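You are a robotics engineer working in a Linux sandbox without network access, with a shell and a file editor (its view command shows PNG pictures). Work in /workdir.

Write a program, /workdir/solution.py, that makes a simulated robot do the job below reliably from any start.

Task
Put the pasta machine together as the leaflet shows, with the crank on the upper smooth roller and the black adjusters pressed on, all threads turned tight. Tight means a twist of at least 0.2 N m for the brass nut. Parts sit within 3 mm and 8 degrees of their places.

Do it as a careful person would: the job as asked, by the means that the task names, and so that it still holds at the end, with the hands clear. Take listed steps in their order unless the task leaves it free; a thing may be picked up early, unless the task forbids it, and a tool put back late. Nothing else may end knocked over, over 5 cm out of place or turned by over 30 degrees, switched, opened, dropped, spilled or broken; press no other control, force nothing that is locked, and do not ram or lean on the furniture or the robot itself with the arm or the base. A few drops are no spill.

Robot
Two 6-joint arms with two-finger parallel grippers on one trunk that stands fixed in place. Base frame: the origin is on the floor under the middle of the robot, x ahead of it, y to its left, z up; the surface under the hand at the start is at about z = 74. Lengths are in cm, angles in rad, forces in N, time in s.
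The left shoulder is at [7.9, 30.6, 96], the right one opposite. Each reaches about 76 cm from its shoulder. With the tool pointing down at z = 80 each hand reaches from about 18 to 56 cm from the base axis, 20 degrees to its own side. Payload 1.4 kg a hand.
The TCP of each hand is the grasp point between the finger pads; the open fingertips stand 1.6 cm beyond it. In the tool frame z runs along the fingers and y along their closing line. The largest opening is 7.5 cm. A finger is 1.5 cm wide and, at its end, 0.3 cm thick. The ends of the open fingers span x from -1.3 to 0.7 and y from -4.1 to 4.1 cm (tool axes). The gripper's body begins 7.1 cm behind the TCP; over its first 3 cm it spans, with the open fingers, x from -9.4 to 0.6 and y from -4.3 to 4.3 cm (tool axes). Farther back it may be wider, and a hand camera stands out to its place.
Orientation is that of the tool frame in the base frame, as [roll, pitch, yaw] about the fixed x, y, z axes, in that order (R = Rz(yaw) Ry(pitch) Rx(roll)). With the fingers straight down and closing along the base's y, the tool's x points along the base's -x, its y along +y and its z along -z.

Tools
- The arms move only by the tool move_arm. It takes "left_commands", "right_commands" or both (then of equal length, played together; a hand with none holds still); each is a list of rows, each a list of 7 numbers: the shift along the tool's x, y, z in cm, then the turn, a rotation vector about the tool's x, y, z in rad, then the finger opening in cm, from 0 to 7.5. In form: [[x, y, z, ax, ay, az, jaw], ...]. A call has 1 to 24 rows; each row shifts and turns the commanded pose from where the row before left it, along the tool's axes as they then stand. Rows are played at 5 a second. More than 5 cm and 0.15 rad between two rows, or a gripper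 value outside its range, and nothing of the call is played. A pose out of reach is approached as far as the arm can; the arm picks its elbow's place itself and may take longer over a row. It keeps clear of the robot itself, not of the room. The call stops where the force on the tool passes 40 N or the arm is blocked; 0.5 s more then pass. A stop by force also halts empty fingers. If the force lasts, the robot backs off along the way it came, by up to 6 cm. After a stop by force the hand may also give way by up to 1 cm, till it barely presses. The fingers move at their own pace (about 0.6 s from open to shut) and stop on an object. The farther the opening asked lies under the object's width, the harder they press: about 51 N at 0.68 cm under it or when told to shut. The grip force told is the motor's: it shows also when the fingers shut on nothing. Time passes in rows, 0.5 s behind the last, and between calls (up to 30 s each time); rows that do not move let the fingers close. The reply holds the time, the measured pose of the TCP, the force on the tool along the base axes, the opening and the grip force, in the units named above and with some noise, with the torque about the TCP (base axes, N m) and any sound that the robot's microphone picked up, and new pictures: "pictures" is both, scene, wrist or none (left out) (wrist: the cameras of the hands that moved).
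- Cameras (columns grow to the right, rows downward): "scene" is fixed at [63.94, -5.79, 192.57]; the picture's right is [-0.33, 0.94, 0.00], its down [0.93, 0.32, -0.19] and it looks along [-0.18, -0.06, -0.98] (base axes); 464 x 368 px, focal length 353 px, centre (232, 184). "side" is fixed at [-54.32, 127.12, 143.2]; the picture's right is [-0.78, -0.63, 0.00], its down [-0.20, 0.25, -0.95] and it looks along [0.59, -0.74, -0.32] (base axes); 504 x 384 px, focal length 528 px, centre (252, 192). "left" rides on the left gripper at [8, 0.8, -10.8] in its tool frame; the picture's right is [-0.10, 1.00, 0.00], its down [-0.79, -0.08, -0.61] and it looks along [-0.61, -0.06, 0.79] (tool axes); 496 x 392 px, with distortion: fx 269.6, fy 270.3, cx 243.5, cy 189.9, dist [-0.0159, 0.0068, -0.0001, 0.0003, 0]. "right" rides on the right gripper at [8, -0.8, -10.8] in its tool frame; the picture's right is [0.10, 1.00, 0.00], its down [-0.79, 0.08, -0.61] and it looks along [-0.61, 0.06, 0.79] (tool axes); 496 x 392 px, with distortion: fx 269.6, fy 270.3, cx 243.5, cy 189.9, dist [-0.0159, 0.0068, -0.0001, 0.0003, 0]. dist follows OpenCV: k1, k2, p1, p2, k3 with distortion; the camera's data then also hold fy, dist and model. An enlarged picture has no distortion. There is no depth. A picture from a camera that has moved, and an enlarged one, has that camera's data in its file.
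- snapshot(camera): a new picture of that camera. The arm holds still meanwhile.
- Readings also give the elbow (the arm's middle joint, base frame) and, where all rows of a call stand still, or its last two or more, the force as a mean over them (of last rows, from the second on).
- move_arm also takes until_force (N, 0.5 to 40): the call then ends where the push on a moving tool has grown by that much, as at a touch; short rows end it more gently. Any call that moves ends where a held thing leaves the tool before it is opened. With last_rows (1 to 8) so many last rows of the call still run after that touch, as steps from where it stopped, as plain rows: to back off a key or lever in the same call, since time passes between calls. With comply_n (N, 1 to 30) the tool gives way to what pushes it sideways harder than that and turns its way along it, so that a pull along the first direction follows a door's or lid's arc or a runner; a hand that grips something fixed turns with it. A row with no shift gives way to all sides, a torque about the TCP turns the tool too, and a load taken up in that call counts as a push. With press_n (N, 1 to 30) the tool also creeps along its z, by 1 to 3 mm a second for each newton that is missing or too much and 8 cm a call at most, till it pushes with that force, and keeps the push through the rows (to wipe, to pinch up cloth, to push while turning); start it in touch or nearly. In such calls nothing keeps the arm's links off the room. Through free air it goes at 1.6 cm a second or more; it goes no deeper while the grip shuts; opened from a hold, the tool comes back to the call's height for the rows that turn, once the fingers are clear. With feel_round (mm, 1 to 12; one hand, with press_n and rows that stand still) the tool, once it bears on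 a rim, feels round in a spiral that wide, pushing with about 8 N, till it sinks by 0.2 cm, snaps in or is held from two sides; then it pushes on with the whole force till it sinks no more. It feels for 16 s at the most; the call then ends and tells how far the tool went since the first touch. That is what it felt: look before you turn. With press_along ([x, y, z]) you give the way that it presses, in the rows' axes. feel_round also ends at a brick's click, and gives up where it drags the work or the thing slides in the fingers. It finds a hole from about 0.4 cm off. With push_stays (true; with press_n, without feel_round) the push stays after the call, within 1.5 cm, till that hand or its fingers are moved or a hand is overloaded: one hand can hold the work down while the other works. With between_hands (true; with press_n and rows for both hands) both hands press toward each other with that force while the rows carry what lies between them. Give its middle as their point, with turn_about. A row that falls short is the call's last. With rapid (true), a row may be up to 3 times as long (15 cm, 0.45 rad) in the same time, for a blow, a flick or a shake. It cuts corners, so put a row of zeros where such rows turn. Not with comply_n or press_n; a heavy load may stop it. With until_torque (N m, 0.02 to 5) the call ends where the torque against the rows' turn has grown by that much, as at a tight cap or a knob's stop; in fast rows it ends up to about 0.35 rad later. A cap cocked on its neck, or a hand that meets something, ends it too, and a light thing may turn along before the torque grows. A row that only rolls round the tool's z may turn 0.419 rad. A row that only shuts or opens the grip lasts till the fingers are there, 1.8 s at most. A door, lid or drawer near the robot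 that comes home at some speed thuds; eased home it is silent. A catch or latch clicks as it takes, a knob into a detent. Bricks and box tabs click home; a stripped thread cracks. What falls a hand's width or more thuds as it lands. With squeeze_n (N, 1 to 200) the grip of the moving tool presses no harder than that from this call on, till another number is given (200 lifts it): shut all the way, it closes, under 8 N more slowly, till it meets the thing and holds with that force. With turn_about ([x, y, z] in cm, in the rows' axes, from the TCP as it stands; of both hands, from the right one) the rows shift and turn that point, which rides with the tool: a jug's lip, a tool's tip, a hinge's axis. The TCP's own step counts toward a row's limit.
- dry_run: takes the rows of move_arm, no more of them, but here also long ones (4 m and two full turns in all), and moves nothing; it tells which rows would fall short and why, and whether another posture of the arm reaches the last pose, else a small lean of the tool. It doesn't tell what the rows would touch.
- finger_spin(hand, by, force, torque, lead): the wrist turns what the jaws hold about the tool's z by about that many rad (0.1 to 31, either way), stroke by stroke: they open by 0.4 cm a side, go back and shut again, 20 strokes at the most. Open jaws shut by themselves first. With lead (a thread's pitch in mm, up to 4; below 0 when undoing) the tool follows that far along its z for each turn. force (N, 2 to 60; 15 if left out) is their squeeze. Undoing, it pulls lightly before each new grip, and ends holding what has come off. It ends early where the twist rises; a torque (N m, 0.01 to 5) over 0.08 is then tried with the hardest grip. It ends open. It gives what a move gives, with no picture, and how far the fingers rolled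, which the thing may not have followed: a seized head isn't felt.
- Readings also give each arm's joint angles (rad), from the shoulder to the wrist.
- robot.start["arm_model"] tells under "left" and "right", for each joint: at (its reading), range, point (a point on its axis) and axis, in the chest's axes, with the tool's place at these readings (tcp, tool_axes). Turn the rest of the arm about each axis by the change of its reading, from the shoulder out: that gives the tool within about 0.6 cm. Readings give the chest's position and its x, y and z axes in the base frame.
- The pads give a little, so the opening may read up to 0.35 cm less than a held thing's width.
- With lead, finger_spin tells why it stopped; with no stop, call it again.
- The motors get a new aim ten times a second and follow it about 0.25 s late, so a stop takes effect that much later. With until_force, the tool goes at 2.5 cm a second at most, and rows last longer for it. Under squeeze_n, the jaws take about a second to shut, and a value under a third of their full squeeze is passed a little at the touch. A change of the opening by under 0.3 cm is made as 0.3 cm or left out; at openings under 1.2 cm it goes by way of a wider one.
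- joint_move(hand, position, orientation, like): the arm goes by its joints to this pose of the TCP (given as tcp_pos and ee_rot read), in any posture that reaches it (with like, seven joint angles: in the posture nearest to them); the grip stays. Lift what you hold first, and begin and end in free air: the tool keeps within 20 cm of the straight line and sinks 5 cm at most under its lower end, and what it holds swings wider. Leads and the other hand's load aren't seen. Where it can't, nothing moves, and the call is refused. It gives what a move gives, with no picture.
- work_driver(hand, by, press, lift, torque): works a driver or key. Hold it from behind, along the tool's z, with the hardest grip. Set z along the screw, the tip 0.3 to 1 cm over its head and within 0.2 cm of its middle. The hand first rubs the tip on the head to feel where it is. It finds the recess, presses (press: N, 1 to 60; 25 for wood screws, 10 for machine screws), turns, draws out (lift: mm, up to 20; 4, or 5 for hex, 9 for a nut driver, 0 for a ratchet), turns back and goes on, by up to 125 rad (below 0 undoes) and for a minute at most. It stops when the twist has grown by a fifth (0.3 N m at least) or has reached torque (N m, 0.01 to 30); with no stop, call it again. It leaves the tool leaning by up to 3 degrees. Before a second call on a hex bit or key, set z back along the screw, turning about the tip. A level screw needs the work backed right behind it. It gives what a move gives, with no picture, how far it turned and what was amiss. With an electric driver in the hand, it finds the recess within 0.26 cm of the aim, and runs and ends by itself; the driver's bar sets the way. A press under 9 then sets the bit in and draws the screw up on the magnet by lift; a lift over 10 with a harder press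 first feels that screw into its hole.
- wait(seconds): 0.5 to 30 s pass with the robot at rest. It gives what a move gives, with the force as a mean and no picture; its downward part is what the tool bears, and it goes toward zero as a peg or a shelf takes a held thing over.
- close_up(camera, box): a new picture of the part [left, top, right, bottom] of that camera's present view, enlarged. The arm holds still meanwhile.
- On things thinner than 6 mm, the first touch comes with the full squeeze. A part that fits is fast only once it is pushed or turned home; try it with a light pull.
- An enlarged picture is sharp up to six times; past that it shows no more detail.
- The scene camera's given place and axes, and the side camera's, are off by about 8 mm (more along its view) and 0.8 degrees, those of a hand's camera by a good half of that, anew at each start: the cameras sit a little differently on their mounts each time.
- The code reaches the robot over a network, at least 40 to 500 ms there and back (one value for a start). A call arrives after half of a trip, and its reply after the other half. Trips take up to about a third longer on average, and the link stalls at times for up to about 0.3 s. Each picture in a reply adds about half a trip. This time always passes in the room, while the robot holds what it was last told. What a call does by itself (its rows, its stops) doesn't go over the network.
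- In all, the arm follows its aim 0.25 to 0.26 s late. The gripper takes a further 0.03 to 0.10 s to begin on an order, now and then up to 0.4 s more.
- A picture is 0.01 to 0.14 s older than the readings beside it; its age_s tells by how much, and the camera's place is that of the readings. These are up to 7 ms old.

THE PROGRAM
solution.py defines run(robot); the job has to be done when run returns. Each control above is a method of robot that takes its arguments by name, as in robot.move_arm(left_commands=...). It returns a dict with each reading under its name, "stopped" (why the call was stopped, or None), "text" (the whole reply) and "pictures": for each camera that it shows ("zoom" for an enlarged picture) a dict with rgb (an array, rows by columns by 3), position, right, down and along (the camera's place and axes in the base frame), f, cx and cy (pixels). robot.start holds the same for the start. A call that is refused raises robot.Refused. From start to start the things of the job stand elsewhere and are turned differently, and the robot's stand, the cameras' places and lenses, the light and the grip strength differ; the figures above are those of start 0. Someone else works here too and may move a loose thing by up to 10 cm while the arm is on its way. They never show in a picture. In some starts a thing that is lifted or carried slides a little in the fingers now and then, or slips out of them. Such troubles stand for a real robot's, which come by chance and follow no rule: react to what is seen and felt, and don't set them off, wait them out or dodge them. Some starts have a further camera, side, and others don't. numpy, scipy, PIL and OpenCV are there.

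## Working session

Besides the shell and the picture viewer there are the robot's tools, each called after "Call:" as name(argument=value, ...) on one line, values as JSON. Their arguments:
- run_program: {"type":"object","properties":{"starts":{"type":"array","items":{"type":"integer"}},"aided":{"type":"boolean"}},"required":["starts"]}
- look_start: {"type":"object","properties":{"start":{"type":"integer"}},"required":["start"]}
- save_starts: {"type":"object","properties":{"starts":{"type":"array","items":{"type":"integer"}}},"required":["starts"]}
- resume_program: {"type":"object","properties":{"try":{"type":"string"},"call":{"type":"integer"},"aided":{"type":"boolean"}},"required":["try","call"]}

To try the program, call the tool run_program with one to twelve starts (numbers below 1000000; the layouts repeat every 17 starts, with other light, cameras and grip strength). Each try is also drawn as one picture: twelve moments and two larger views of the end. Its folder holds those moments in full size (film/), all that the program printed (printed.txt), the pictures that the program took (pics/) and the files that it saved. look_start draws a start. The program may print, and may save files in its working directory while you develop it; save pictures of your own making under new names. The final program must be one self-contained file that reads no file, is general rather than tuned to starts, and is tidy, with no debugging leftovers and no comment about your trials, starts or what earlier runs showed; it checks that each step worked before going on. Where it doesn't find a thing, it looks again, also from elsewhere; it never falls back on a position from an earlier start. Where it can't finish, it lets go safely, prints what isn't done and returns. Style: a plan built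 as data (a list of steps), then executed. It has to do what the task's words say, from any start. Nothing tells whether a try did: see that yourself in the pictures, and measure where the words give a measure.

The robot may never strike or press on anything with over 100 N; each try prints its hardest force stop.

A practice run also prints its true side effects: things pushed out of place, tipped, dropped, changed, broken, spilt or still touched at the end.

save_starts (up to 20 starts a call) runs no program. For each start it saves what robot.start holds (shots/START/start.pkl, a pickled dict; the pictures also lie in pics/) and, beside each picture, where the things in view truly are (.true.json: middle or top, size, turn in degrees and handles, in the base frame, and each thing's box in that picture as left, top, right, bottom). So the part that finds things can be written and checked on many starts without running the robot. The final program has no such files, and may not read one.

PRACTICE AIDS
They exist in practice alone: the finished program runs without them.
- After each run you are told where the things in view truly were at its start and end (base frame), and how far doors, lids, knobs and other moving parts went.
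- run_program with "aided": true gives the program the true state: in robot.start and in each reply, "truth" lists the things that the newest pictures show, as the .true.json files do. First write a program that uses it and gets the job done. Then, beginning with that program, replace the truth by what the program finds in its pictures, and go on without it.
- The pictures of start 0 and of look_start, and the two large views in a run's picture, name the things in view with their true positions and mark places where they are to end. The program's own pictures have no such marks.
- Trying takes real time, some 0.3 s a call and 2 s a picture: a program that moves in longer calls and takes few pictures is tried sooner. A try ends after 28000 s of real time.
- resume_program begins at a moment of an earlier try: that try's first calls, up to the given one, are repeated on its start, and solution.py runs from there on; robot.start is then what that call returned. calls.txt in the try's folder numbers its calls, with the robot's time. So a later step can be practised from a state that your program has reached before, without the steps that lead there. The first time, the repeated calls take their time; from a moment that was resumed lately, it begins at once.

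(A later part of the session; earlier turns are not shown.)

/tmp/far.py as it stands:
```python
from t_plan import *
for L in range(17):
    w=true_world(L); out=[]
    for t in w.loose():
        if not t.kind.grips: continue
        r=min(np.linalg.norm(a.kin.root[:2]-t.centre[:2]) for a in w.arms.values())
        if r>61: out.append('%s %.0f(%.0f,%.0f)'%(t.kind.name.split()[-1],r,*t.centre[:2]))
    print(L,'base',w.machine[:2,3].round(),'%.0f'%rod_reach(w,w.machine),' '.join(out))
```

```bash
cd /workdir; cat src/g_kinds.py; cat src/m_handle.py
```

```text
# ---------------------------------------------------------------- kinds of things: how they rest and how they are gripped

class Rest:
    """One way of lying on the table, and how far a thing may depart from it when it lies on a rack.

    fee is the price of putting a thing down like this."""

    def __init__(self, shape, R=np.eye(4), turns=2 * math.pi, lift=0.0, slack=0.08, tilt=(0.4, 0.4), fee=0.0):
        self.down = shift(z=-apply(R, shape.corners)[:, 2].min()) @ R
        self.T, self.turns, self.slack, self.tilt, self.fee = moved(self.down, (0, 0, lift)), turns, slack, tilt, fee

    def spread(self, T, sideways, yaw=10.0):
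        return spread((sideways, sideways, self.slack), (*self.tilt, yaw), T @ inv(self.T))


class Grip:
    """A tool pose in a part's frame, for fingers that open by slack. A poor grip serves only to bring the part to a handier place."""

    def __init__(self, T, width, slack, cost, poor, settled):
        self.T, self.width, self.slack, self.cost, self.poor, self.settled = T, width, slack, cost, poor, settled

    def room(self, solids):
        """How close the open hand comes to the part itself."""
        balls = hand_balls(self.width + self.slack)
        balls = np.vstack([balls - (0, 0, back, 0) for back in (0, 0.7, 1.5, 3)])
        return (solids.distance(apply(self.T, balls[:, :3])) - balls[:, 3]).min()


def grips(point, closing, width, pitches, backs, approach=-EZ, cost=0.0, poor=False, skews=(0,), banks=(0,), depth=0.0, slack=None, short=0.0):
    """Grips that close on a point: skewed about the approach, banked toward one finger, tipped about the closing line
    and held back along the fingers. depth is the part's size across the closing line, which widens a skewed grip;
    short moves the point toward the side from which a tipped hand comes."""
    found, slack = [], slack or (0.8 if poor else 1.3)
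    for across, pitch, back, askew, bank in itertools.product((closing, -closing), pitches, backs, skews, banks):
        square = pose(point, np.array([np.cross(across, approach), across, approach]).T)
        reach = shift(short) @ turn(EY, -pitch * DEG) @ shift(z=-back)
        price = cost + 3 * poor + 2 * (back - backs[0]) + abs(askew) / 10 + abs(bank) / 10
        span = width * math.cos(askew * DEG) + depth * math.sin(abs(askew) * DEG)
        found.append(Grip(square @ turn(EZ, askew * DEG) @ turn(EX, bank * DEG) @ reach, width, slack + span - width, price, poor, square @ reach))
    return found


def far_grips(point, closing, width, depth, skews, bank=0, cost=0.0, down=-EZ, bites=3):
    """Poor grips with the hand as flat as it can go, each with its mirror image; the shallower the bite, the dearer."""
    return [grip for short, price in ((-0.5, 0), (0.0, 3), (0.3, 7))[:bites]
            for askew, tilt in sorted({(side * askew, side * bank) for askew in skews for side in (1, -1)})
            for grip in grips(point, closing, width, (56,), (1.4,), down, cost + price, True, (askew,), (tilt,), depth, 1.2, short)]


class Kind:
    def __init__(self, name, shape, girth, rests, grips=(), axis=EZ, order=1, weight=0.2, sure=0.65):
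        self.name, self.shape, self.girth, self.weight, self.sure = name, shape, girth, weight, sure
        solids = Solids([(shape, np.eye(4))])
        self.grips = [grip for grip in grips if grip.room(solids) > -0.1]
        self.rests = [Rest(shape, **rest) for rest in rests]
        self.twins = np.array([turn(axis, k * 2 * math.pi / order) for k in range(order)])

    def rest_of(self, T):
        return max(self.rests, key=lambda rest: (rest.T @ self.twins)[:, 2, :3].dot(T[2, :3]).max())

    def twin_nearest(self, T, reference):
        """Of the poses in which the thing looks the same, the one most like the reference."""
        poses = T @ self.twins
        return poses[np.einsum("nij,ij->n", poses[:, :3, :3], reference[:3, :3]).argmax()]


HALF, QUARTER, ROUND = math.pi, math.pi / 2, 72
SKEWS = (-32, -22, -11, 0, 11, 22, 32)
TIPS = (-56, -50, -42, -33, -22, -11, 0, 11, 22, 33, 42, 50, 56)
RIGHTING = [sign * a for a in (38, 45, 52, 70, 90, 110, 128, 135, 142, 160, 180) for sign in (1, -1)]
UPSIDE_DOWN = turn(EY, HALF)

ROD = 8.3
BASE = Kind("base", base_shape(), 3.0, [{}], [g for x in (-ROD, ROD) for a in range(0, 180, 15)
                                             for g in grips((x, 0, 5.8), rot(EZ * a * DEG) @ EX, 2.0, (42, 50), (0.3,))])
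FRAME = Kind("side frame", frame_shape(), 1.0,
             [dict(turns=HALF, lift=0.7, slack=0.3, tilt=(0.7, 1.5), fee=20.0), dict(R=turn(EY, QUARTER), tilt=(3, 3), slack=0.3, fee=12.0)],
             grips((0, 0, 7.8), EX, 1.4, TIPS, (0.0, 0.8), slack=3.6) + grips((0, 0, 7.8), EX, 1.4, TIPS, (0.0, 0.8), cost=3)
             + grips((0, 0, 6.5), EY, 5.7, RIGHTING[:10], (1.1, 1.45), poor=True)
             + [g for side in (1, -1) for z in (5.8, 8.3) for g in grips((0, 0, z), EY, 5.7, TIPS[::2], (1.3,), side * EX, z - 5, True)]
             + [g for side in (1, -1) for y in (5.37, -5.37)
                for g in grips((0, y, 7.5), EY, 2.45, TIPS[::2], (1.4,), side * EX, 4, True, (-18, 0, 18), depth=0.4)]
             + [g for point, approach in (((0, 5, 2.5), -EY), ((0, -5, 2.5), EY), ((0, 5, 6.5), -EY), ((0, -5, 6.5), EY), ((0, 0, 1.7), EZ))
                for g in grips(point, EX, 1.4, TIPS[::2], (0.4,), approach, 2, True)], order=2, weight=3.9)
RIBBED, SMOOTH = (Kind(name + " roller", roller_shape(name == "ribbed"), 1.0, [dict(lift=0.8, slack=0.7, tilt=(0.1, 2))],
                       grips((0, 0, 0), EY, 2.6, TIPS[2:-2], (0.4, 0.8))
                       + [g for x in (-6, -3, 0, 3, 6) for g in grips((x, 0, 0), EY, 2.6, (-42, -20, 0, 20, 42), (0.7, 1.3), cost=abs(x) / 2, poor=True)]
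                       + [g for x in (-6, 0, 6) for g in grips((x, 0, 0), EY, 2.6, (-42, 42), (1.3,), cost=2 + abs(x) / 2, poor=True, banks=(5,))]
                       + grips((0, 0, 0), EY, 2.6, (-54, -42, 42, 54), (1.3,), cost=6, poor=True, skews=(-35, 35), depth=3.5),
                       EX, ROUND, weight, sure=0.55) for name, weight in (("ribbed", 3.0), ("smooth", 4.2)))
SPINDLE = Shape().rod(0, (0, 0), -7.5, 7.5, 1.3).rod(0, (0, 0), -11.2, 11.2, 0.66).finish()
GEAR = np.array([(x, math.cos(a * DEG), math.sin(a * DEG)) for x in (-9.95, -9.65, -9.35) for a in range(0, 360, 15)])
TOPPLED = ((EX, 90), (EX, 67.6), (EY, 90), (EY, 59.5))


def poor_block_grips():
    """Grips for a slide block that stands far off or has toppled."""
    found = []
    for closing, width, depth, skews in ((EX, 2.4, 1.9, SKEWS), (EY, 1.9, 2.4, (-33, 0, 33))):
        found += grips((0, 0, 1.25), closing, width, RIGHTING, (1.0, 1.45), poor=True)
        found += grips((0, 0, 1.35), closing, width, (0, 22, 42, 50), (1.0, 1.4), poor=True, skews=skews, depth=depth, short=-0.25)
    for z, bank, cost, across, along in ((1.5, 0, 0, SKEWS, (0, 33, 44)), (1.4, 12, 0, SKEWS, (-44, -33, 0, 33)),
                                         (1.5, 20, 0, SKEWS[1:-1], (-44, -33, 0)), (1.75, 31, 3, SKEWS[2:-2], ())):
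        found += far_grips(z * EZ, EX, 2.4, 1.9, across, bank, cost) + far_grips(z * EZ, EY, 1.9, 2.4, along, bank, cost)
    for axis, angle in TOPPLED:
        down = -rot(axis * angle * DEG)[2]
        for z, closing, width, depth in ((1.45, axis, 2.4 if axis is EX else 1.9, 1.0), (1.0, np.cross(down, axis), 2.0, 2.0)):
            found += far_grips(z * EZ - 0.55 * down, closing, width, depth, (0, 16, 32), 0, 2, down, 2)
    return found


BLOCK = Kind("slide block", block_shape(), 0.6,
             [dict(turns=HALF), dict(R=UPSIDE_DOWN, turns=HALF, fee=12.0)]
             + [dict(R=turn(axis, a * DEG), tilt=0.4 + 2.6 * axis[:2], fee=8.0 if axis is EX else 12.0) for axis, a in TOPPLED],
             grips((0, 0, 1.6), EX, 2.4, TIPS, (0.8, 1.15)) + poor_block_grips(), order=2, weight=0.05)
BAR = Kind("top bar", bar_shape(), 0.6,
           [dict(lift=0.6, slack=0.7, tilt=(8, 3)), dict(R=turn(EY, QUARTER), fee=12.0), dict(R=turn(EY, -QUARTER), fee=12.0),
            dict(R=UPSIDE_DOWN @ turn(EX, -5.7 * DEG), tilt=(1, 3), fee=12.0), dict(R=turn(EX, QUARTER), fee=30.0)],
           grips((0, 0, 0.7), EX, 1.6, TIPS, (0.9, 1.2)) + grips((0, -2, 0.7), EX, 1.6, TIPS, (0.9, 1.2), cost=1)
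           + grips((0, 1.6, 0.7), EX, 1.6, TIPS, (0.9, 1.2), cost=1)
           + [g for y in (-5.8, 5.8) for g in grips((0, y, 0.8), EX, 1.6, (-56, -45, 45, 56), (1.3,), cost=2, poor=True, skews=(-20, 0, 20), depth=1.5)]
           + [g for a in range(-45, 46, 15) for g in grips((0, 3.5, 1.8), rot(EZ * a * DEG) @ EY, 0.6, TIPS, (1.2,), cost=abs(a) / 20, poor=True)]
           + grips((0, 3.5, 1.7), EY, 0.6, RIGHTING[:6], (1.4,), poor=True) + grips((0, 2, 0.6), EX, 1.6, RIGHTING, (1.0, 1.4), poor=True)
           + [g for side in (1, -1) for g in grips((0, 0, 0.6), EZ, 1.2, TIPS[2:-2], (1.1,), approach=side * EX, poor=True)],
           weight=1.0)
PIN = with_pin(Shape(0.05)).finish()
FLIPS = np.array([shift(z=0.6) @ R @ shift(z=-0.6) for R in (np.eye(4), turn(EZ, HALF), turn(EY, HALF), turn(EX, HALF))])
NUT_TILTS = (90, 62)


def poor_nut_grips():
    """Grips for a nut that stands far off or has toppled."""
    found = grips((0, 0, 1.2), EX, 2.44, RIGHTING, (1.0, 1.45), poor=True)
    found += grips((0, 0, 0.95), EZ, 1.9, (0,), (0.7, 1.2), EX, poor=True, skews=(-15, 0, 15), depth=2.0)
    for z, bank, cost in ((1.5, 0, 0), (1.4, 12, 0), (1.5, 20, 0.5), (1.7, 31, 9)):
        found += far_grips(z * EZ, EX, 2.44, 0, (0,), bank, cost)
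    for angle in NUT_TILTS:
        down = -rot(EY * angle * DEG)[2]
        found += far_grips(1.35 * EZ - 0.2 * down, EY, 2.44, 1.1, (0, 15, 30), 0, 3, down, 1)
        found += far_grips(1.1 * EZ - 0.3 * down, np.cross(down, EY), 1.9, 2.0, (0, 22, 45), 0, 2, down, 2)
    return found


NUT = Kind("brass nut", nut_shape(), 0.7,
           [dict(turns=0), dict(R=UPSIDE_DOWN, turns=0, fee=12.0)] + [dict(R=turn(EY, a * DEG), tilt=(0.4, 3), fee=8.0) for a in NUT_TILTS],
           grips((0, 0, 1.35), EX, 2.44, TIPS, (0.8, 1.15)) + poor_nut_grips(), order=ROUND)
GUARD = Kind("gear guard", guard_shape(), 1.2, [{}] + [dict(R=turn(axis, side * QUARTER), fee=12.0) for axis in (EY, EX) for side in (1, -1)],
             grips((-0.85, 0, 10.0), EY, 5.0, TIPS, (0.9, 1.2)) + grips((-0.85, 0, 10.0), EX, 0.94, TIPS, (0.9, 1.2), cost=9)
             + grips((-0.85, 0, 9.9), EY, 5.0, RIGHTING[:10], (1.45,), cost=2, poor=True)
             + grips((-0.85, 0, 10.0), EX, 0.94, TIPS, (0.9,), poor=True, skews=(-15, 0, 15), depth=1.5)
             + grips((-0.85, 0, 10.0), EX, 0.94, RIGHTING[6:10], (0.9,), cost=3, poor=True), weight=1.0)
ADJUSTER = Kind("adjuster", adjuster_shape(), 0.6,
                [dict(R=turn(EY, QUARTER), tilt=(0.4, 6)), dict(turns=0), dict(R=UPSIDE_DOWN, turns=0, fee=12.0),
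                 dict(R=turn(EY, 79 * DEG), tilt=(0.4, 3), fee=4.0)],
                grips((0, 0, 2.7), EX, 2.3, (0, *range(-135, -29, 15), *range(30, 136, 15)), (0.3, 0.8, 1.1))
                + grips((0, 0, 2.5), EX, 2.3, RIGHTING[12:], (1.0, 1.4), poor=True)
                + grips((0, 0, 1.7), EZ, 3.4, (0,), (0.7, 1.2), EX, poor=True, skews=(-15, 0, 15), depth=2.0), order=ROUND, weight=0.1)
CRANK = Kind("crank", crank_shape(), 0.7, [dict(R=turn(EX, side * QUARTER)) for side in (1, -1)],
             [g for side in (1, -1) for g in grips((5.6, 0, -5.5), EZ, 2.0, TIPS[2:-2], (0.8, 1.0), -side * EY)
              + grips((5.6, 0, -5.5), EZ, 2.0, TIPS, (1.2,), -side * EY, poor=True, skews=(-20, 0, 20), depth=2.0)
              + grips((2.95, 0, -2.8), EX, 0.5, TIPS, (1.1,), -side * EY, poor=True, skews=(-20, 0, 20), depth=2.0)], weight=0.8, sure=0.6)
ROLLER_RACK = Kind("roller rack", roller_rack_shape(), 2.5, [dict(turns=HALF)])
FRAME_RACK = Kind("frame rack", frame_rack_shape(), 1.0, [dict(turns=HALF)])
BAR_RACK = Kind("bar rack", bar_rack_shape(), 0.5, [dict(turns=HALF)])
KIT = {GUARD: 1, FRAME: 2, RIBBED: 2, SMOOTH: 2, BAR: 2, CRANK: 1, BLOCK: 4, NUT: 2, ADJUSTER: 2, ROLLER_RACK: 1, FRAME_RACK: 1, BAR_RACK: 1}
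# ---------------------------------------------------------------- picking up and putting down

def look_at_held(world, arm, grasps=None, freedom=1.0, view=None):
    """Finds how the held thing sits in the fingers, searching more widely if it has slid."""
    view = view or world.close_up(arm, apply(arm.tool @ arm.grasp, arm.held.shape.corners), 1.5)
    poses, fits = [arm.tool @ grasp for grasp in grasps or [arm.grasp]], []
    for scale in (freedom, 3.0):
        cov = spread(scale * np.array([0.25, 0.1, 0.25]), scale * np.array([2.0, 4.0, 2.0]), arm.tool)
        fits.append(world.sight_held(arm, view, poses, cov, arm.tool[:3, 3]))
        if fits[0].support > 0.62:
            break
    best = fits[-1] if fits[-1].support > fits[0].support + 0.06 else fits[0]
    if best.support > 0.35:
        arm.hold = inv(view.T) @ best.T
    return best.support


def refute(world, thing):
    world.forget(thing)
    world.refuted += [(thing.kind, thing.sighted_at), (thing.kind, thing.centre)]


def examine(world, thing):
    """Places a loose thing anew by a look from above, or else strikes it out."""
    thing.examined, arm = True, arm_beside(world, thing.centre)
    look_from_elsewhere(world, arm, apply(thing.T, thing.shape.outline), [thing])
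    if not world.sight_thing(arm, thing):
        refute(world, thing)
        raise Trouble(f"the {thing.kind.name} is not where it was")


def arm_beside(world, point):
    """The arm on whose side a point lies, with the other one out of its way."""
    return use(world, min(world.arms.values(), key=lambda arm: np.linalg.norm(arm.kin.root - point)))


def search_closely(world, kind):
    """Looks for a missing part with the hands' cameras: in and round the machine, where one fell, and then all over the table."""
    patch = np.array([(x, y, 1.0) for x in np.linspace(-7, 7, 6) for y in np.linspace(-7, 7, 6)])
    places = [apply(world.machine, (x, 0, 1.2)) for x in (0, 0, -13, 13)] + world.drops.get(kind, [])[-1:]
    for place in places + [(x, y, world.level) for y in (-40, -20, 0, 20, 40, -57, 57) for x in (38, 58)]:
        points = patch + place
        if world.on_table(points.mean(0)):
            arm = arm_beside(world, points.mean(0))
            look_from_elsewhere(world, arm, points[world.obstacles().distance(points) > 0.3])
            if world.scan(arm, kind, points.mean(0)):
                return


def close_fingers(arm, width):
    """Shuts the fingers on a thing of about this width; step by step, so that a bad bite does not flick it away."""
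    if width > 1.2:
        jaws = [jaw for jaw in width + np.array([0.95, 0.6, 0.25, -0.1, -0.45]) if jaw < arm.jaw - 0.3]
        arm.jaw = float(jaws[-1])
        arm.play([[0, 0, 0, 0, 0, 0, float(jaw)] for jaw in jaws])
        while arm.jaw > 0.7 and arm.width < arm.jaw + 0.15:
            arm.grip(arm.jaw - 0.35)
    arm.grip(0.0)


def pick(world, arm, thing, T, grip):
    """Takes a loose thing; gives False, with the hand still empty, if another grip is due.

    A grip that comes to nothing stays on the list of letdowns, which makes it dearer from then on."""
    kind, planned = thing.kind, T @ grip.T
    world.letdowns.append((arm, planned))
    try:
        travel(world, arm, planned @ shift(z=-STAND_OFF), grip.width + grip.slack, rest=2)
    except NoWay:
        return False
    if not world.sight_thing(arm, thing):
        examine(world, thing)
        return False
    T = kind.twin_nearest(thing.T, T)
    tool = T @ grip.T
    distance, angle = gap(tool, planned)
    room = clearance(world, arm, world.raised(kind.shape, T) @ grip.T, grip.width + grip.slack, world.obstacles([thing]))[0]
    trace("pick", arm.hand, kind.name, "off %.2f %.1f room %.2f margin %.2f" % (distance, angle / DEG, room, arm.kin.margin(tool)[0]))
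    if distance > 1.5 or angle > 12 * DEG:
        world.letdowns.pop()
        return False
    if arm.kin.margin(tool)[0] < 0 or room < -0.1:
        return False
    if arm.reach(tool @ shift(z=-2.2), 0.25) > 0.8:
        return False
    if arm.reach(tool, 0.2, tries=2) > 0.45 and arm.reach(tool, 0.4, tries=4) > 0.55:
        trace("POOR: pick miss", arm.miss(tool))
        arm.glide(tool @ shift(z=-STAND_OFF), 1.2, free=False)
        return False
    slip = inv(arm.tool) @ tool
    trace("closing", slip[:3, 3])
    slip = pose(slip[:3, 3] * (1, 0, 1), rot(rotvec(slip) * EY))
    close_fingers(arm, grip.width)
    if arm.width < max(0.25, 0.6 * grip.width - 0.2) or arm.width > grip.width + 1.2:
        let_go(world, arm, grip.width + grip.slack + 0.5)
        raise Trouble(f"the fingers missed the {kind.name}")
    world.letdowns.pop()
    grasps = [slip @ inv(grip.settled), slip @ inv(grip.T)]
    arm.held, arm.hold, arm.load, arm.gripped = thing, inv(arm.mount) @ grasps[0], kind.weight, grip
    arm.glide(moved(arm.tool, (0, 0, 2.8)), 0.9, rest=2)
    check_hold(world, arm)
    support = look_at_held(world, arm, grasps[:1 + grip.poor])
    if support < 0.76 and kind.shape.radius < 2.5 and is_turned_over(world, arm, support):
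        trace("POOR: TURNED OVER")
        thing.T = tool @ arm.grasp
        put_away(world, arm)
    return bool(arm.held)


def is_turned_over(world, arm, support):
    """Whether a small part fits the picture of the fingers much better with another side up."""
    hold, centre = arm.hold, pose(arm.held.shape.centre)
    grasps = [arm.grasp @ centre @ turn(axis, k * QUARTER) @ inv(centre) for axis in (EX, EY) for k in (1, 2, 3)]
    if look_at_held(world, arm, grasps) < support + 0.1:
        arm.hold = hold
    return arm.hold is not hold


class Slipped(Trouble):
    """A part has left the fingers."""


def lose(world, arm):
    """Notes that the held thing has fallen; gives its name."""
    thing, arm.held, arm.load = arm.held, None, 0.0
    trace("LOST", thing.kind.name, apply(arm.tool @ arm.grasp, thing.shape.centre))
    world.forget(thing)
    world.fallen.add(thing.kind)
    world.drops.setdefault(thing.kind, []).append((*arm.tool[:2, 3], world.level))
    return thing.kind.name


def check_hold(world, arm):
    if arm.held and arm.width < 0.25:
        raise Slipped(f"the {lose(world, arm)} slipped out of the fingers")


def let_go(world, arm, opening):
    """Takes the strain off the arm, opens the fingers and draws them straight back."""
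    arm.relax()
    arm.held, arm.load = None, 0.0
    arm.grip(opening)
    arm.glide(arm.tool @ shift(z=-STAND_OFF), 1.2, free=False)


def put_down(world, arm, T):
    """Stands the held thing on the table, at T or a twin of it."""
    thing = arm.held
    tools = T @ thing.kind.twins @ inv(arm.grasp)
    room = np.minimum(arm.kin.margin(tools), 0.3) - 0.1 * np.arccos(-tools[:, 2, 2].clip(-1, 1))
    tool = thing.kind.twin_nearest(T, T) @ inv(arm.grasp) if arm.kin.margin(T @ inv(arm.grasp))[0] > 0.02 else tools[room.argmax()]
    travel(world, arm, moved(tool, (0, 0, 2.5)))
    check_hold(world, arm)
    look_at_held(world, arm, freedom=0.5)
    tool = thing.kind.twin_nearest(T, tool @ arm.grasp) @ inv(arm.grasp)
    arm.glide(moved(tool, (0, 0, 0.5)), 1.0)
    arm.load = 0.0
    arm.glide(moved(tool, (0, 0, -0.45)), 0.35, free=False, rest=2)
    landed = arm.tool @ arm.grasp
    trace("put", thing.kind.name, landed[:3, 3] - T[:3, 3])
    thing.T, thing.cov = moved(landed, (0, 0, world.level - apply(landed, thing.shape.corners)[:, 2].min())), spread((0.2, 0.2, 0.1), 2)
    thing.fell, thing.score = False, 1.0
    let_go(world, arm, arm.width + max(1.0, arm.gripped.slack))


def put_away(world, arm):
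    """Stands the held thing on any free spot, or else back where it was taken from."""
    for spared in (world.reserved(), ()):
        T = handiest(free_spots(world, arm.held, spared, holder=arm), world.obstacles())
        if T is not None:
            break
    put_down(world, use(world, arm), arm.held.T if T is None else T)


def use(world, arm):
    """Gets the other arm out of the way."""
    park(world, arm.partner)
    return arm


def set_aside(world, thing, spared=()):
    """Moves a loose part to a free spot within easy reach, after any that are in the way."""
    thing.shifts += 1
    for _ in range(6):
        chain = plan_move(world, thing, None, spared)
        if chain is None:
            make_room(world, [thing])
            continue
        start, column, spot = chain[0]
        arm, T, grip = start.choice(column)
        if pick(world, use(world, arm), thing, T, grip):
            return put_down(world, arm, spot.choice(column)[1])
    raise Trouble(f"no grip works for the {thing.kind.name}")


def make_room(world, things):
    """Takes away a part that keeps the hands from one of these; a doubtful one is first looked at from close by."""
    for thing in things:
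        if not thing.examined and (thing.fell or thing.score < 0.75):
            return examine(world, thing)
        blocker = blocker_of(world, thing)
        if blocker:
            return set_aside(world, blocker, [thing.centre + [(x, y, 0) for x in (-16, 8) for y in (-12, 12)]])
    for thing in [t for t in things if t.score < 0.7]:
        refute(world, thing)
    raise Trouble(f"no hand can get at the {things[0].kind.name}")
```

```bash
cd /workdir; cat src/i_arm.py; cat src/n_job.py; cat dev/far.py
```

```text
# ---------------------------------------------------------------- the arms

class Friction:
    """Learns how far each joint's command has to lead it, from the lead that is left when the joint stops."""

    LOCAL = np.array([1.5, 2.5, 2.5, 2.5, 2.0, 2.0]) * 1e-3

    def __init__(self):
        base, per_load = np.array([6, 9, 8, 19, 15, 14]) * 1e-3, np.array([0, 1.7, 1.6, 4, 4, 0]) * 1e-3
        self.terms = np.stack([base, per_load, *np.zeros((3, 6))], 1)
        self.P = np.array([np.diag(np.square([0.3 * b, 0.3 * p, 0.5 * p, l, l])) for b, p, l in zip(base, per_load, self.LOCAL)])
        self.posture = np.zeros(6)

    @staticmethod
    def features(way, torque):
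        return np.stack([way, way * np.abs(torque), torque, way, np.ones(6)], 1)

    def lead(self, way, torque):
        return (self.terms * self.features(way, torque)).sum(1)

    def learn(self, q, way, torque, lead):
        keep = np.ones(5)
        keep[3:] = math.exp(-0.03 - np.linalg.norm(q - self.posture) / 0.6)
        self.posture, self.terms = q, self.terms * keep
        self.P = self.P * np.outer(keep, keep) + np.eye(5) * (1 - keep ** 2) * self.LOCAL[:, None, None] ** 2
        surprise = lead - self.lead(way, torque)
        for j, row in enumerate(self.features(way, torque)):
            if way[j]:
                pull = self.P[j] @ row
                total = row @ pull + 0.8e-3 ** 2
                total = max(total, surprise[j] ** 2 / 16)
                self.terms[j] += pull * surprise[j] / total
                self.P[j] -= np.outer(pull, pull) / total


class Arm:
    """One arm: where it truly is, and commands that take it to true poses in spite of friction."""

    def __init__(self, robot, hand, calibration):
        self.robot, self.hand, self.calibration = robot, hand, calibration
        self.kin, self.friction = Kinematics(robot.start, hand), Friction()
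        self.command = read_pose(robot.start, hand)
        self.lens = robot.start["pictures"][hand]
        self.stated_mount = inv(self.command) @ camera_pose(self.lens)
        self.jaw, self.load, self.adrift, self.calls, self.heard = WIDEST, 0.0, True, 0, ""
        self.held, self.hold, self.gripped, self.partner = None, None, None, None
        self.note(robot.start)

    def note(self, reply):
        """Takes in the readings of a reply; pose and joint readings together are steadier than either."""
        q, T = read_joints(reply, self.hand), read_pose(reply, self.hand)
        weights = np.repeat([1 / 0.01, 1 / 1e-3], 3)
        J = self.kin.jacobian(q, T[:3, 3]) * weights[:, None]
        self.read = q + np.linalg.solve(J.T @ J + np.eye(6) / 0.4e-3 ** 2, J.T @ (weights * offset_of(T, self.kin.forward(q))))
        self.width, self.reply = reply[self.hand + "_grip_width"], reply
        self.aim = self.kin.solve(self.command)[0][0]
        self.torque = self.kin.holding_torque(self.read) + STIFFNESS * (self.aim - self.read)

    @property
    def q(self):
        return self.read + self.calibration.error(self.hand, self.torque)

    @property
    def tool(self):
        return self.kin.forward(self.q)

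    @property
    def mount(self):
        return self.calibration.mount(self.hand, self.stated_mount)

    @property
    def camera(self):
        return self.tool @ self.mount

    @property
    def grasp(self):
        """The held thing's pose in the tool frame."""
        return self.mount @ self.hold

    def solids(self):
        """Shapes and poses of the arm, its hand and what that holds."""
        held = [(self.held.shape, self.tool @ self.grasp)] if self.held else []
        joints = [self.kin.root, *self.kin.solve(self.tool)[2][0]]
        return [(hand_shape(self.width), self.tool), (WRIST, self.tool), *map(limb, joints, joints[1:]), *held]

    def lowest(self, tools, openings):
        """The height of the hand's lowest point at each of these tool poses."""
        balls = hand_balls(0, self.stated_mount[1, 3])
        heights = tools[:, 2, :3] @ balls[:, :3].T - balls[:, 3]
        fingers = heights[:, :2 * len(FINGER)].min(1) - np.abs(tools[:, 2, 1]) * openings / 2
        return tools[:, 2, 3] + np.minimum(fingers, heights[:, 2 * len(FINGER):].min(1))

    def balls(self, tools, opening):
        """Centres (n, balls, 3) and radii of the balls that fill hand and arm at these tool poses."""
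        tools, own = np.reshape(tools, (-1, 4, 4)), hand_balls(opening, self.stated_mount[1, 3])
        elbow, wrist, centre = np.moveaxis(self.kin.solve(tools)[2], 1, 0)
        links = [a + s * (b - a) for a, b in ((self.kin.root + 0 * elbow, elbow), (elbow, wrist)) for s in np.linspace(0.2, 1, 5)]
        links = np.stack(links + [(wrist + centre) / 2], 1)
        hand = own[:, :3] @ tools[:, :3, :3].transpose(0, 2, 1) + tools[:, None, :3, 3]
        return np.concatenate([hand, links], 1), np.concatenate([own[:, 3], np.full(links.shape[1], LINK_RADIUS)])

    def torque_for(self, q, force, point=None):
        """Joint torques with which the hand pushes with this force (N) at a point of the tool frame."""
        at = apply(self.kin.forward(q), (0, 0, 0) if point is None else point)
        return self.kin.jacobian(q, at)[:3].T @ force / 100

    def aims(self, path, force=(0, 0, 0), point=None):
        """Commanded joint angles that make the true ones follow a path, and the way each joint is last driven."""
        stuck, way, aims = self.q, np.zeros(6), []
        for q in path:
            driven = np.abs(q - stuck) > 0.0008
            way = np.where(driven, np.sign(q - stuck), way)
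            stuck = np.where(driven, q, stuck)
            own = self.kin.holding_torque(q)
            extra = self.torque_for(q, EZ * self.load) + self.torque_for(q, np.array(force, float), point)
            lead = self.friction.lead(way, own + extra) + extra / STIFFNESS
            aims.append(stuck - self.calibration.error(self.hand, own + STIFFNESS * lead) + lead)
        return aims, way

    def rows(self, aims):
        """Rows that lead the commanded pose through these joint angles."""
        rows = []
        for q in aims:
            start, goal = self.command, self.kin.forward(np.clip(q, self.kin.least, self.kin.limits[:, 1]))
            distance, angle = gap(start, goal)
            count = math.ceil(max(distance / 4.9, angle / 0.147, 1e-6))
            for k in range(count):
                after = between(start, goal, (k + 1) / count)
                step = inv(self.command) @ after
                rows.append([*step[:3, 3].tolist(), *rotvec(step).tolist(), self.jaw])
                self.command = after
        return rows

    def still(self, count):
        return [[0, 0, 0, 0, 0, 0, self.jaw]] * count

    def halted(self, reply):
        """After a stop the commands of both arms start afresh at about the read poses."""
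        for arm in (self, self.partner):
            arm.command, arm.adrift = read_pose(reply, arm.hand), True
            arm.note(reply)

    def play(self, rows, **options):
        for first in range(0, len(rows), 24):
            reply = self.robot.move_arm(**{self.hand + "_commands": rows[first:first + 24]}, **options)
            self.heard, self.calls = self.heard + str(reply.get("heard", "")), self.calls + 1
            if reply["stopped"]:
                trace("stopped", self.hand, reply["stopped"])
                self.halted(reply)
                if "left the tool" in reply["stopped"]:
                    self.note(self.robot.wait(seconds=1.0))
                return False
            self.adrift |= "out of reach" in reply["text"]
        self.note(reply)
        return True

    def anchor(self):
        """Sets the commanded pose, which creeps off its reckoning over many calls, to a known one; needs free air."""
        here = self.kin.forward(self.read)
        for T in (self.command, here)[int(gap(self.command, here)[0] > 3):]:
            try:
                reply = self.robot.joint_move(hand=self.hand, position=T[:3, 3].tolist(),
                                              orientation=Rotation.from_matrix(T[:3, :3]).as_euler("xyz").tolist())
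            except self.robot.Refused:
                continue
            self.command, self.adrift, self.calls = T, False, 0
            return self.note(reply)

    def follow(self, path, free=True, rest=1, force=(0, 0, 0), point=None):
        """Moves along true joint angles; in free air the outcome teaches the friction model."""
        aims, way = self.aims(path, force, point)
        before = self.q
        done = self.play(self.rows(aims) + self.still(rest))
        if done and free and not self.adrift:
            extra = self.torque_for(self.read, EZ * self.load)
            own = self.kin.holding_torque(self.read) + extra
            lead = self.aim - self.read - extra / STIFFNESS
            record("friction", self.hand, self.read, way, own, lead, self.friction.lead(way, own), self.q - before, path[-1] - self.q, len(path), rest)
            self.friction.learn(self.read, way, own, lead)
        return done

    def line(self, goal, step, start=None):
        start = self.tool if start is None else start
        distance, angle = gap(start, goal)
        bend = np.ptp(self.kin.solve(np.array([start, goal]))[0][:, 2])
        count = math.ceil(max(distance, 25 * angle, 20 * bend, 0.01) / step)
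        shares = np.arange(1, count + 1) / count
        if count > 1:
            shares = np.concatenate([[0.25 / count], shares[:-1], [1 - 0.3 / count, 1]])
        return list(self.kin.solve(np.array([between(start, goal, s) for s in shares]))[0])

    def glide(self, goal, step=1.5, **options):
        return self.follow(self.line(goal, step), **options)

    def miss(self, goal, point=(0, 0, 0)):
        """From a point of the tool frame to where it would be at the goal."""
        return apply(goal, point) - apply(self.tool, point)

    def reach(self, goal, tolerance, point=(0, 0, 0), tries=3, step=1.0):
        """Glides to a pose through free air, and again while a point of the tool misses its place by too much; gives the miss."""
        for _ in range(tries):
            if not self.glide(goal, step):
                raise Trouble(f"the {self.hand} hand met something")
            record("reach", self.hand, self.miss(goal, point))
            if np.linalg.norm(self.miss(goal, point)) < tolerance:
                break
        return np.linalg.norm(self.miss(goal, point))

    def relax(self):
        """Brings the command back to where the arm is, so that it presses on nothing."""
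        self.play(self.rows([(self.aim + self.read) / 2, self.read]))

    def grip(self, opening, **options):
        self.jaw = float(np.clip(opening, 0, WIDEST))
        return self.play(self.still(2), **options)


def play_together(rows):
    """Plays rows for both arms at once."""
    length = max(map(len, rows.values())) + 2
    rows = {arm: own + arm.still(length - len(own)) for arm, own in rows.items()}
    leader = next(iter(rows))
    for first in range(0, length, 24):
        reply = leader.robot.move_arm(**{arm.hand + "_commands": own[first:first + 24] for arm, own in rows.items()})
        if reply["stopped"]:
            return leader.halted(reply)
    for arm in rows:
        arm.note(reply)
# ---------------------------------------------------------------- getting the table ready

def look_over_table(world):
    """Surveys the table, and again with the arms parked otherwise while parts are missing."""
    unseen = clear_the_view(world, False)
    world.survey()
    for _ in range(2):
        if world.unfound() and unseen.any():
            unseen &= clear_the_view(world, unseen)
            world.survey()


def learn_arms(world, looks=6):
    for arm in world.arms.values():
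        calibrate(world, arm, looks)


def swept_by(world, T):
    """The patch of table over which the base slides to this pose."""
    plate = BASE.shape.hulls[0]
    return np.vstack([apply(between(world.machine, T, s), plate) for s in (0, 0.5, 1)])


def in_the_way(world, T, things):
    patch = cv2.convexHull(swept_by(world, T)[:, :2].astype(np.float32))
    depth = lambda t: max(cv2.pointPolygonTest(patch, p[:2].tolist(), True) for p in apply(t.T, t.shape.outline))
    return [t for t in things if depth(t) > -1.6]


def rod_reach(world, T):
    """How far the farther rod is from the shoulder on its side."""
    rods = apply(T, [(-ROD, 0, 0), (ROD, 0, 0)])[:, :2]
    return max(np.linalg.norm(rods - arm.kin.root[:2], axis=1).min() for arm in world.arms.values())


def choose_berth(world):
    """A place for the base where a hand can stand straight over each rod, with little in the way."""
    racks, parts = [t for t in world.loose() if not t.kind.grips], [t for t in world.loose() if t.kind.grips]
    floor = Floor(world, [(t.shape, t.T) for t in racks])
    facing = math.copysign(QUARTER, heading(world.machine))
    places = [pose((x, y, world.level), rot(EZ * (facing + a * DEG))) for x in range(37, 47, 2) for y in np.arange(-9, 10, 1.5) for a in (-12, -6, 0, 6, 12)]

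    def price(T):
        room = floor.room(apply(T, BASE.shape.outline)).min()
        return (20 * len(in_the_way(world, T, racks)) + len(in_the_way(world, T, parts)) + 6 / (room + 0.1)
                + 0.6 * max(0, rod_reach(world, T) - 41) + 0.4 * max(0, 14 - world.inland(T[:3, 3])[0]) + 0.05 * abs(wrap(heading(T) - facing)) / DEG)

    return min((T for T in places if rod_reach(world, T) < 44.5), key=price)


def slide_base(world):
    """Takes the base by its two rods and slides it to its berth."""
    base = Thing(Sighting(BASE, world.machine, None, 1.0))
    ends = [Station(world, base, T, way=(0, 0, 0.1)) for T in (world.machine, world.berth)]
    obstacles = [world.obstacles(), Solids([(BASE.shape, world.berth)])]
    holds = {}
    for h, arm in enumerate(world.arms.values()):
        own = np.array([apply(world.machine, g.T[:3, 3])[1] * arm.kin.side < world.machine[1, 3] * arm.kin.side for g in BASE.grips])
        for end, solids in zip(ends, obstacles):
            end.check(solids, [(h, 0, g) for g in np.flatnonzero(own & np.isfinite(end.costs[h, 0]))])
        costs = np.where(own, ends[0].costs[h, 0] + ends[1].costs[h, 0], np.inf)
        if not np.isfinite(costs.min()):
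            raise Trouble(f"the {arm.hand} hand cannot get at the base")
        holds[arm] = BASE.grips[costs.argmin()].T
    for arm, hold in holds.items():
        travel(world, arm, world.machine @ hold @ shift(z=-STAND_OFF), 3.5, rest=2)
        look_at_machine(world, arm)
        arm.reach(world.machine @ hold, 0.3, tries=2)
    for arm in holds:
        close_fingers(arm, 0.8)
        if arm.width < 0.3:
            raise Trouble(f"the {arm.hand} hand missed its rod")
    rods = {arm: apply(inv(arm.tool), apply(world.machine @ hold, (0, 0, 0))) for arm, hold in holds.items()}
    holds = {arm: inv(world.machine) @ arm.tool for arm in holds}
    now, pull = world.machine, dict.fromkeys(holds, 0.0)
    for _ in range(4):
        count = math.ceil(gap(now, world.berth)[0] / 0.7 + 12 * gap(now, world.berth)[1]) + 2
        rows = {}
        for arm, hold in holds.items():
            path = arm.kin.solve(np.array([between(now, world.berth, (k + 1) / count) @ hold for k in range(count)]))[0]
            pull[arm] += 2.5
            way = (world.berth @ hold - now @ hold)[:3, 3]
            rows[arm] = arm.rows(arm.aims(path, pull[arm] * way / max(1.0, np.linalg.norm(way)))[0])
        play_together(rows)
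        now = pose_from_pair([apply(hold, rods[arm]) for arm, hold in holds.items()], [apply(arm.tool, rods[arm]) for arm in holds], world.level)
        trace("slide", now[:3, 3], heading(now) / DEG, [arm.reply[arm.hand + "_wrist_force"] for arm in holds])
        if gap(now, world.berth)[0] < 0.8 and gap(now, world.berth)[1] < 3 * DEG:
            break
    world.calibration.machine = now
    world.calibration.loosen(0.6, 2)
    for arm in holds:
        arm.relax()
    for arm in holds:
        let_go(world, arm, 3.5)
    world.berth = None


def pose_from_pair(own, found, level):
    """The pose on the table that takes two points of a body to where they were found."""
    angle = lambda pair: math.atan2(*(pair[1] - pair[0])[1::-1])
    R = rot(EZ * (angle(found) - angle(own)))
    return pose((*(np.mean(found, 0) - R @ np.mean(own, 0))[:2], level), R)


def bring_base_near(world):
    for _ in range(3):
        if rod_reach(world, world.machine) < 45:
            return
        world.berth = choose_berth(world)
        trace("berth", world.berth[:3, 3], heading(world.berth) / DEG)
        for thing in in_the_way(world, world.berth, [t for t in world.loose() if t.kind.grips]):
            set_aside(world, thing)
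        checkpoint(world, "cleared")
        slide_base(world)
        look_over_table(world)
        learn_arms(world, 2)
    raise Trouble("the base does not come within reach")


def gather(world):
    """Fetches forward the parts that the growing machine would cut off from the hands, or leave only bad grips on."""
    for thing in [t for t in world.loose() if t.kind.grips and t.kind is not FRAME and t.score > 0.6]:
        last = max(k for k, seat in enumerate(SEATS) if seat.kind is thing.kind)
        gone = {seat.kind for seat in SEATS[:last]} - {thing.kind}
        built = [(seat.kind.shape, world.machine @ seat.T) for seat in SEATS[:last]]
        cost = lambda more: Station(world, thing, thing.T).least_cost(world.obstacles([thing] + [t for t in world.loose() if t.kind in gone], more))
        later = cost(built)
        if later > 7 and later > cost([]) + 1.5:
            set_aside(world, thing)
def main(robot):
    world=World(robot); look_over_table(world); learn_arms(world)
    rng=np.random.default_rng(int(robot.start['left_tcp_pos'][0]*1000)); global pick
    _pick=pick; stats=[]
    def pick(world,arm,thing,T,grip):
        trace('GRIP',thing.kind.name,'r %.1f'%np.linalg.norm((thing.centre-arm.kin.root)[:2]),'rest',thing.kind.rests.index(thing.kind.rest_of(T)),'w',grip.width,'cost %.1f'%grip.cost,apply(inv(grip.T),thing.shape.centre),'bank %.0f'%(math.asin((T@grip.T)[2,1])/DEG))
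        return _pick(world,arm,thing,T,grip)
    for n in range(9):
        kind=(BLOCK,NUT,BLOCK)[n%3]
        try:
            near=sorted(world.loose(kind),key=lambda t:min(np.linalg.norm((t.centre-a.kin.root)[:2]) for a in world.arms.values())); thing=near[0]
            floor=Floor(world,world.placed([thing])+world.fixtures[1:]); goals=[]
            for _ in range(4000):
                arm=world.arms[HANDS[rng.integers(2)]]; a=rng.uniform(-.6,.6); p=arm.kin.root+rng.uniform(69.5,71.8)*np.array([math.cos(a),math.sin(a),0]); p[2]=world.level
                if floor.room(p[None])[0]>4.5 and np.linalg.norm((p-arm.partner.kin.root)[:2])>72: goals.append(Station(world,thing,pose(p,rot(EZ*rng.uniform(0,6.28)))))
                if len(goals)>5: break
            chain=next(filter(None,(plan_move(world,thing,[g]) for g in goals)),None)
            if not chain: trace('FAR no chain'); continue
            for start,column,spot in chain:
                arm,T,grip=start.choice(column)
                if not pick(world,use(world,arm),thing,thing.kind.twin_nearest(thing.T,T),grip): raise Trouble('no pick')
                put_down(world,arm,spot.choice(column)[1])
            world.things.remove(thing); look_over_table(world)
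            thing=min(world.loose(kind),key=lambda t:np.linalg.norm(t.centre-thing.centre)); trace('FAR begin',kind.name,thing.centre,round(thing.score,2))
            for k in range(3):
                try: thing.shifts=0; set_aside(world,thing); trace('FAR ok',k); stats.append(k); break
                except Trouble as e:
                    trace('FAR TROUBLE',e); get_clear(world); look_over_table(world); thing=min(world.loose(kind),key=lambda t:np.linalg.norm(t.centre-thing.centre))
            else: stats.append('X')
        except Exception as e:
            trace('TROUBLE',e,'' if isinstance(e,Trouble) else traceback.format_exc()); get_clear(world)
            for arm in world.arms.values():
                if arm.held: put_away(world,arm)
            look_over_table(world)
    print(stats); draw_back(world)
```

```bash
cd /workdir; cat /tmp/b7.py; cat src/d_tool.py; cat src/b_kin.py | sed -n 1,87p; for s in 2 3 9 118 133; do echo == $s; grep -E "GRIP|FAR|TROUBLE|LOST" runs/059_start$s/log.txt | cut -c1-170 | head -40; done 2>/dev/null | head -10
```

```text
import sys; sys.path.insert(0,'/workdir/dev')
from t_bite5 import *
rs2=np.arange(60,76,.2)
def rate(kind,rest,P,step=1):
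    down=moved(rest.down,-apply(rest.down,kind.shape.centre)*(1,1,0)); Y=np.arange(0,360,20); best={m:np.zeros(len(Y)) for m in (-1,.4,.8)}; n=0
    for g in kind.grips:
        t=None
        for tw in kind.twins[::step]:
            W=down@tw@g.T
            if W[2,2]>-.2 or W[2,2]<-.7 or arm.lowest(W[None],np.array([g.width+g.slack]))[0]<.08: continue
            if t is None: t=tol2(g.T,P); n+=1
            Ts=np.array([turn(EZ,y*DEG)@W for y in Y]); f=np.flatnonzero(Ts[:,0,2]>.2)
            All=np.repeat(Ts[f][:,None],len(rs2),1); All[:,:,:3,3]+=np.stack([root[0]+rs2,root[1]+0*rs2,74+0*rs2],1)
            r=np.zeros(len(Y)); r[f]=((arm.kin.margin(All.reshape(-1,4,4))>.02).reshape(len(f),-1)*rs2).max(1)
            for m in best:
                if t>=m-.001: best[m]=np.maximum(best[m],r)
    print(kind.name,kind.rests.index(rest),n,'any %.1f/%.1f'%(best[-1].min(),best[-1].mean()),'t4 %.1f'%best[.4].min(),'t8',' '.join('%.0f'%(10*x%1000) for x in best[.8]),flush=True)
print(len(BLOCK.grips),len(NUT.grips))
if sys.argv[1]=='0':
    for r in BLOCK.rests: rate(BLOCK,r,CLOUD)
else:
    for r in NUT.rests: rate(NUT,r,NUTC,2)
# ---------------------------------------------------------------- the gripper

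FIN_Z = (-4.8, -4.0, -3.0, -2.0, -1.0, 0.0, 1.6)
FIN_BACK = (-8.6, -6.4, -4.9, -3.8, -2.9, -2.0, -0.6)
FIN_THICK = (2.9, 2.4, 1.9, 1.35, 0.85, 0.5, 0.3)
FIN_FRONT, WIDEST, LINK_RADIUS = 0.65, 7.5, 4.8


def finger_balls():
    """Balls (x, y, z, radius) that fill one finger, with its inner face at y = 0."""
    balls = []
    for z in (1.45, 0.95, 0.35, -0.35, -1.15, -2.05, -3.05, -4.2):
        radius = np.interp(z, FIN_Z, FIN_THICK) / 2
        front, back = FIN_FRONT - radius, np.interp(z, FIN_Z, FIN_BACK) + radius
        balls += [(x, radius, z, radius) for x in np.linspace(back, front, 1 + math.ceil((front - back) / max(0.6, 1.5 * radius)))]
    return np.array(balls)


FINGER = finger_balls()
PALM = np.array([(x, y, -7.2, 1.45) for x in np.linspace(-8.3, -0.6, 5) for y in np.linspace(-3.2, 3.2, 4)]
                + [(-4.4, 0, -10.5, 3.3), (-4.4, 0, -13.5, 3.4), (-4.4, 0, -16.6, 3.9)] + [(x, 0, -12.3, 1.0) for x in (0, 2, 4, 6)])
WRIST = Shape().block((-8.6, -0.2), (-4.2, 4.2), (-26, -8.3)).block((-0.2, 10), (-2, 2), (-13.6, -10.4)).finish()


def hand_shape(opening):
    """The gripper as it hides things from its own camera."""
    s = Shape().block((-9.4, 0.6), (-4.4, 4.4), (-8.3, -6.1))
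    levels = (1.7, 0.8, 0.0, -1.0, -2.0, -3.0, -4.0, -6.2)
    for front, rear in zip(levels, levels[1:]):
        for side in (-1, 1):
            across = side * (opening / 2 - 0.08), side * (opening / 2 + np.interp(rear, FIN_Z, FIN_THICK) + 0.1)
            s.block((np.interp(rear, FIN_Z, FIN_BACK), FIN_FRONT + 0.1), across, (rear, front))
    return s.finish()


def limb(a, b):
    """Shape and pose of the link between two joints."""
    shape = Shape().rod(2, (0, 0), -4, np.linalg.norm(b - a) + 4, LINK_RADIUS).finish()
    return shape, pose(a, Rotation.align_vectors([b - a], [EZ])[0].as_matrix())


def hand_balls(opening, camera_y=0.0):
    right = FINGER + (0, opening / 2, 0, 0)
    return np.vstack([right, right * (1, -1, 1, 1), PALM, (8.5, camera_y, -11.8, 1.55)])
# ---------------------------------------------------------------- arm kinematics

class Kinematics:
    """Closed-form model of one arm: swivel, shoulder, elbow, wrist pitch, wrist roll, tool spin."""

    UPPER, FORE, FORE_BEND = 26.4, math.hypot(24.5, 6.0), math.atan2(24.5, 6.0)
    OUTSET, NECK, REACH, CRANK, STRAIGHTEST = 2.0, 7.4, 16.63, 4.4, 0.4
    HOME = np.diag([-1.0, 1.0, -1.0])

    def __init__(self, start, hand):
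        model = start["arm_model"][hand]
        chest = np.array(start["chest position"], float)
        self.root = np.array([model["point"][0][0], model["point"][0][1], model["point"][1][2]]) + chest
        self.side = -1.0 if hand == "left" else 1.0
        self.limits = np.array([model["range"][i] for i in (0, 1, 3, 4, 5, 6)])
        self.least = np.where(np.arange(6) == 2, self.STRAIGHTEST, self.limits[:, 0])

    def solve(self, T):
        """Joint angles (n, 6), the margin to the nearest limit in rad, and elbow and wrist points."""
        T = np.asarray(T).reshape(-1, 4, 4)
        R = T[:, :3, :3]
        centre = T[:, :3, 3] - self.REACH * R[:, :, 2] - self.CRANK * R[:, :, 0] - self.root
        swivel = np.arctan2(centre[:, 1], centre[:, 0])
        c, s = np.cos(swivel)[:, None], np.sin(swivel)[:, None]
        B = R @ self.HOME
        M0, M1, M2 = c * B[:, 0] + s * B[:, 1], c * B[:, 1] - s * B[:, 0], B[:, 2]
        pitch = np.arctan2(M0[:, 2], M2[:, 2])
        roll = -np.arcsin(np.clip(M1[:, 2], -1, 1))
        spin = np.arctan2(M1[:, 0], M1[:, 1])
        r = np.hypot(centre[:, 0], centre[:, 1]) - self.OUTSET + self.NECK * np.sin(pitch)
        z = centre[:, 2] + self.NECK * np.cos(pitch)
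        span = np.hypot(r, z)
        cos = (span ** 2 - self.UPPER ** 2 - self.FORE ** 2) / (2 * self.UPPER * self.FORE)
        bend = np.arccos(np.clip(cos, -1, 1))
        shoulder = np.arctan2(r, z) - np.arctan2(self.FORE * np.sin(bend), self.UPPER + self.FORE * np.cos(bend))
        elbow = bend - self.FORE_BEND + math.pi / 2
        q = np.stack([self.side * swivel, shoulder, elbow, pitch - shoulder - elbow + math.pi,
                      math.pi / 2 - self.side * roll, -self.side * spin], 1)
        margin = np.minimum(q - self.limits[:, 0], self.limits[:, 1] - q).min(1)
        margin = np.minimum(margin, np.where(cos < 1, bend - 0.25, -0.25 - (span - self.UPPER - self.FORE) / 10))
        out = np.concatenate([c, s, 0 * c], 1)
        joint = lambda radius, height: self.root + (radius[:, None] + self.OUTSET) * out + height[:, None] * EZ
        points = np.stack([joint(self.UPPER * np.sin(shoulder), self.UPPER * np.cos(shoulder)), joint(r, z),
                           centre + self.root], 1)
        return q, margin, points

    def margin(self, T):
        return self.solve(T)[1]

    def chain(self, q):
        """The tool's pose, and a point on each joint's axis and the axis."""
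        pitch = q[1] + q[2] + q[3] - math.pi
        fore = q[1] + q[2] - math.pi / 2 + self.FORE_BEND
        swivel = rot(EZ * self.side * q[0])
        out, across = swivel[:, 0], swivel[:, 1]
        shoulder = self.root + self.OUTSET * out
        elbow = shoulder + self.UPPER * (math.sin(q[1]) * out + math.cos(q[1]) * EZ)
        wrist = elbow + self.FORE * (math.sin(fore) * out + math.cos(fore) * EZ)
        neck = swivel @ rot(EY * pitch)
        centre = wrist - self.NECK * neck[:, 2]
        R = neck @ rot(EX * self.side * (math.pi / 2 - q[4])) @ rot(-EZ * self.side * q[5]) @ self.HOME
        axes = np.array([self.side * EZ, across, across, across, -self.side * neck[:, 0], self.side * R[:, 2]])
        T = pose(centre + self.REACH * R[:, 2] + self.CRANK * R[:, 0], R)
        return T, np.array([self.root, shoulder, elbow, wrist, centre, centre]), axes

    def forward(self, q):
        return self.chain(q)[0]

    def jacobian(self, q, point):
        """Shift of a point that rides on the tool, and the turn, per rad of each joint (6 x 6)."""
        _, origins, axes = self.chain(q)
        return np.vstack([np.cross(axes, point - origins).T, axes.T])

    def holding_torque(self, q):
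        """What the motors give to carry the arm's own weight, in N m."""
        T, origins, axes = self.chain(q)
        masses = ((1, 1.2, (origins[1] + origins[2]) / 2), (2, 0.85, (origins[2] + origins[3]) / 2), (3, 0.45, origins[3]),
                  (4, 0.4, origins[4]), (5, 0.7, apply(T, (-self.CRANK, 0, -10))))
        return sum((np.arange(6) <= link) * np.cross(axes, at - origins)[:, 2] * mass * 0.0981 for link, mass, at in masses)


def read_pose(reply, hand):
    return pose(reply[hand + "_tcp_pos"], Rotation.from_euler("xyz", reply[hand + "_ee_rot"]).as_matrix())


def read_joints(reply, hand):
    return np.array(reply[hand + "_joint angles"], float)[[0, 1, 3, 4, 5, 6]]
== 2
c45 p25 t83 GRIP slide block r 51.4 rest 0 w 2.4 cost 5.2 [ 0.69 -0.    1.27] bank 0
c53 p27 t98 TROUBLE the right arm finds no free way 
c78 p41 t124 GRIP brass nut r 41.2 rest 0 w 2.44 cost 5.5 [0.71 0.19 1.27] bank -20
c109 p57 t169 FAR begin brass nut [ 76.96 -27.51  74.84] 0.91
c109 p57 t169 GRIP brass nut r 71.0 rest 0 w 2.44 cost 5.5 [0.71 0.19 1.27] bank -20
c126 p61 t209 FAR ok 0
c127 p61 t224 GRIP slide block r 31.4 rest 0 w 2.4 cost 0.0 [0.  0.  1.4] bank -0
c145 p65 t256 GRIP slide block r 54.0 rest 0 w 1.9 cost 6.3 [ 0.69 -0.    1.27] bank -0
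c157 p68 t280 LOST slide block [40.01 16.32 92.85]
```

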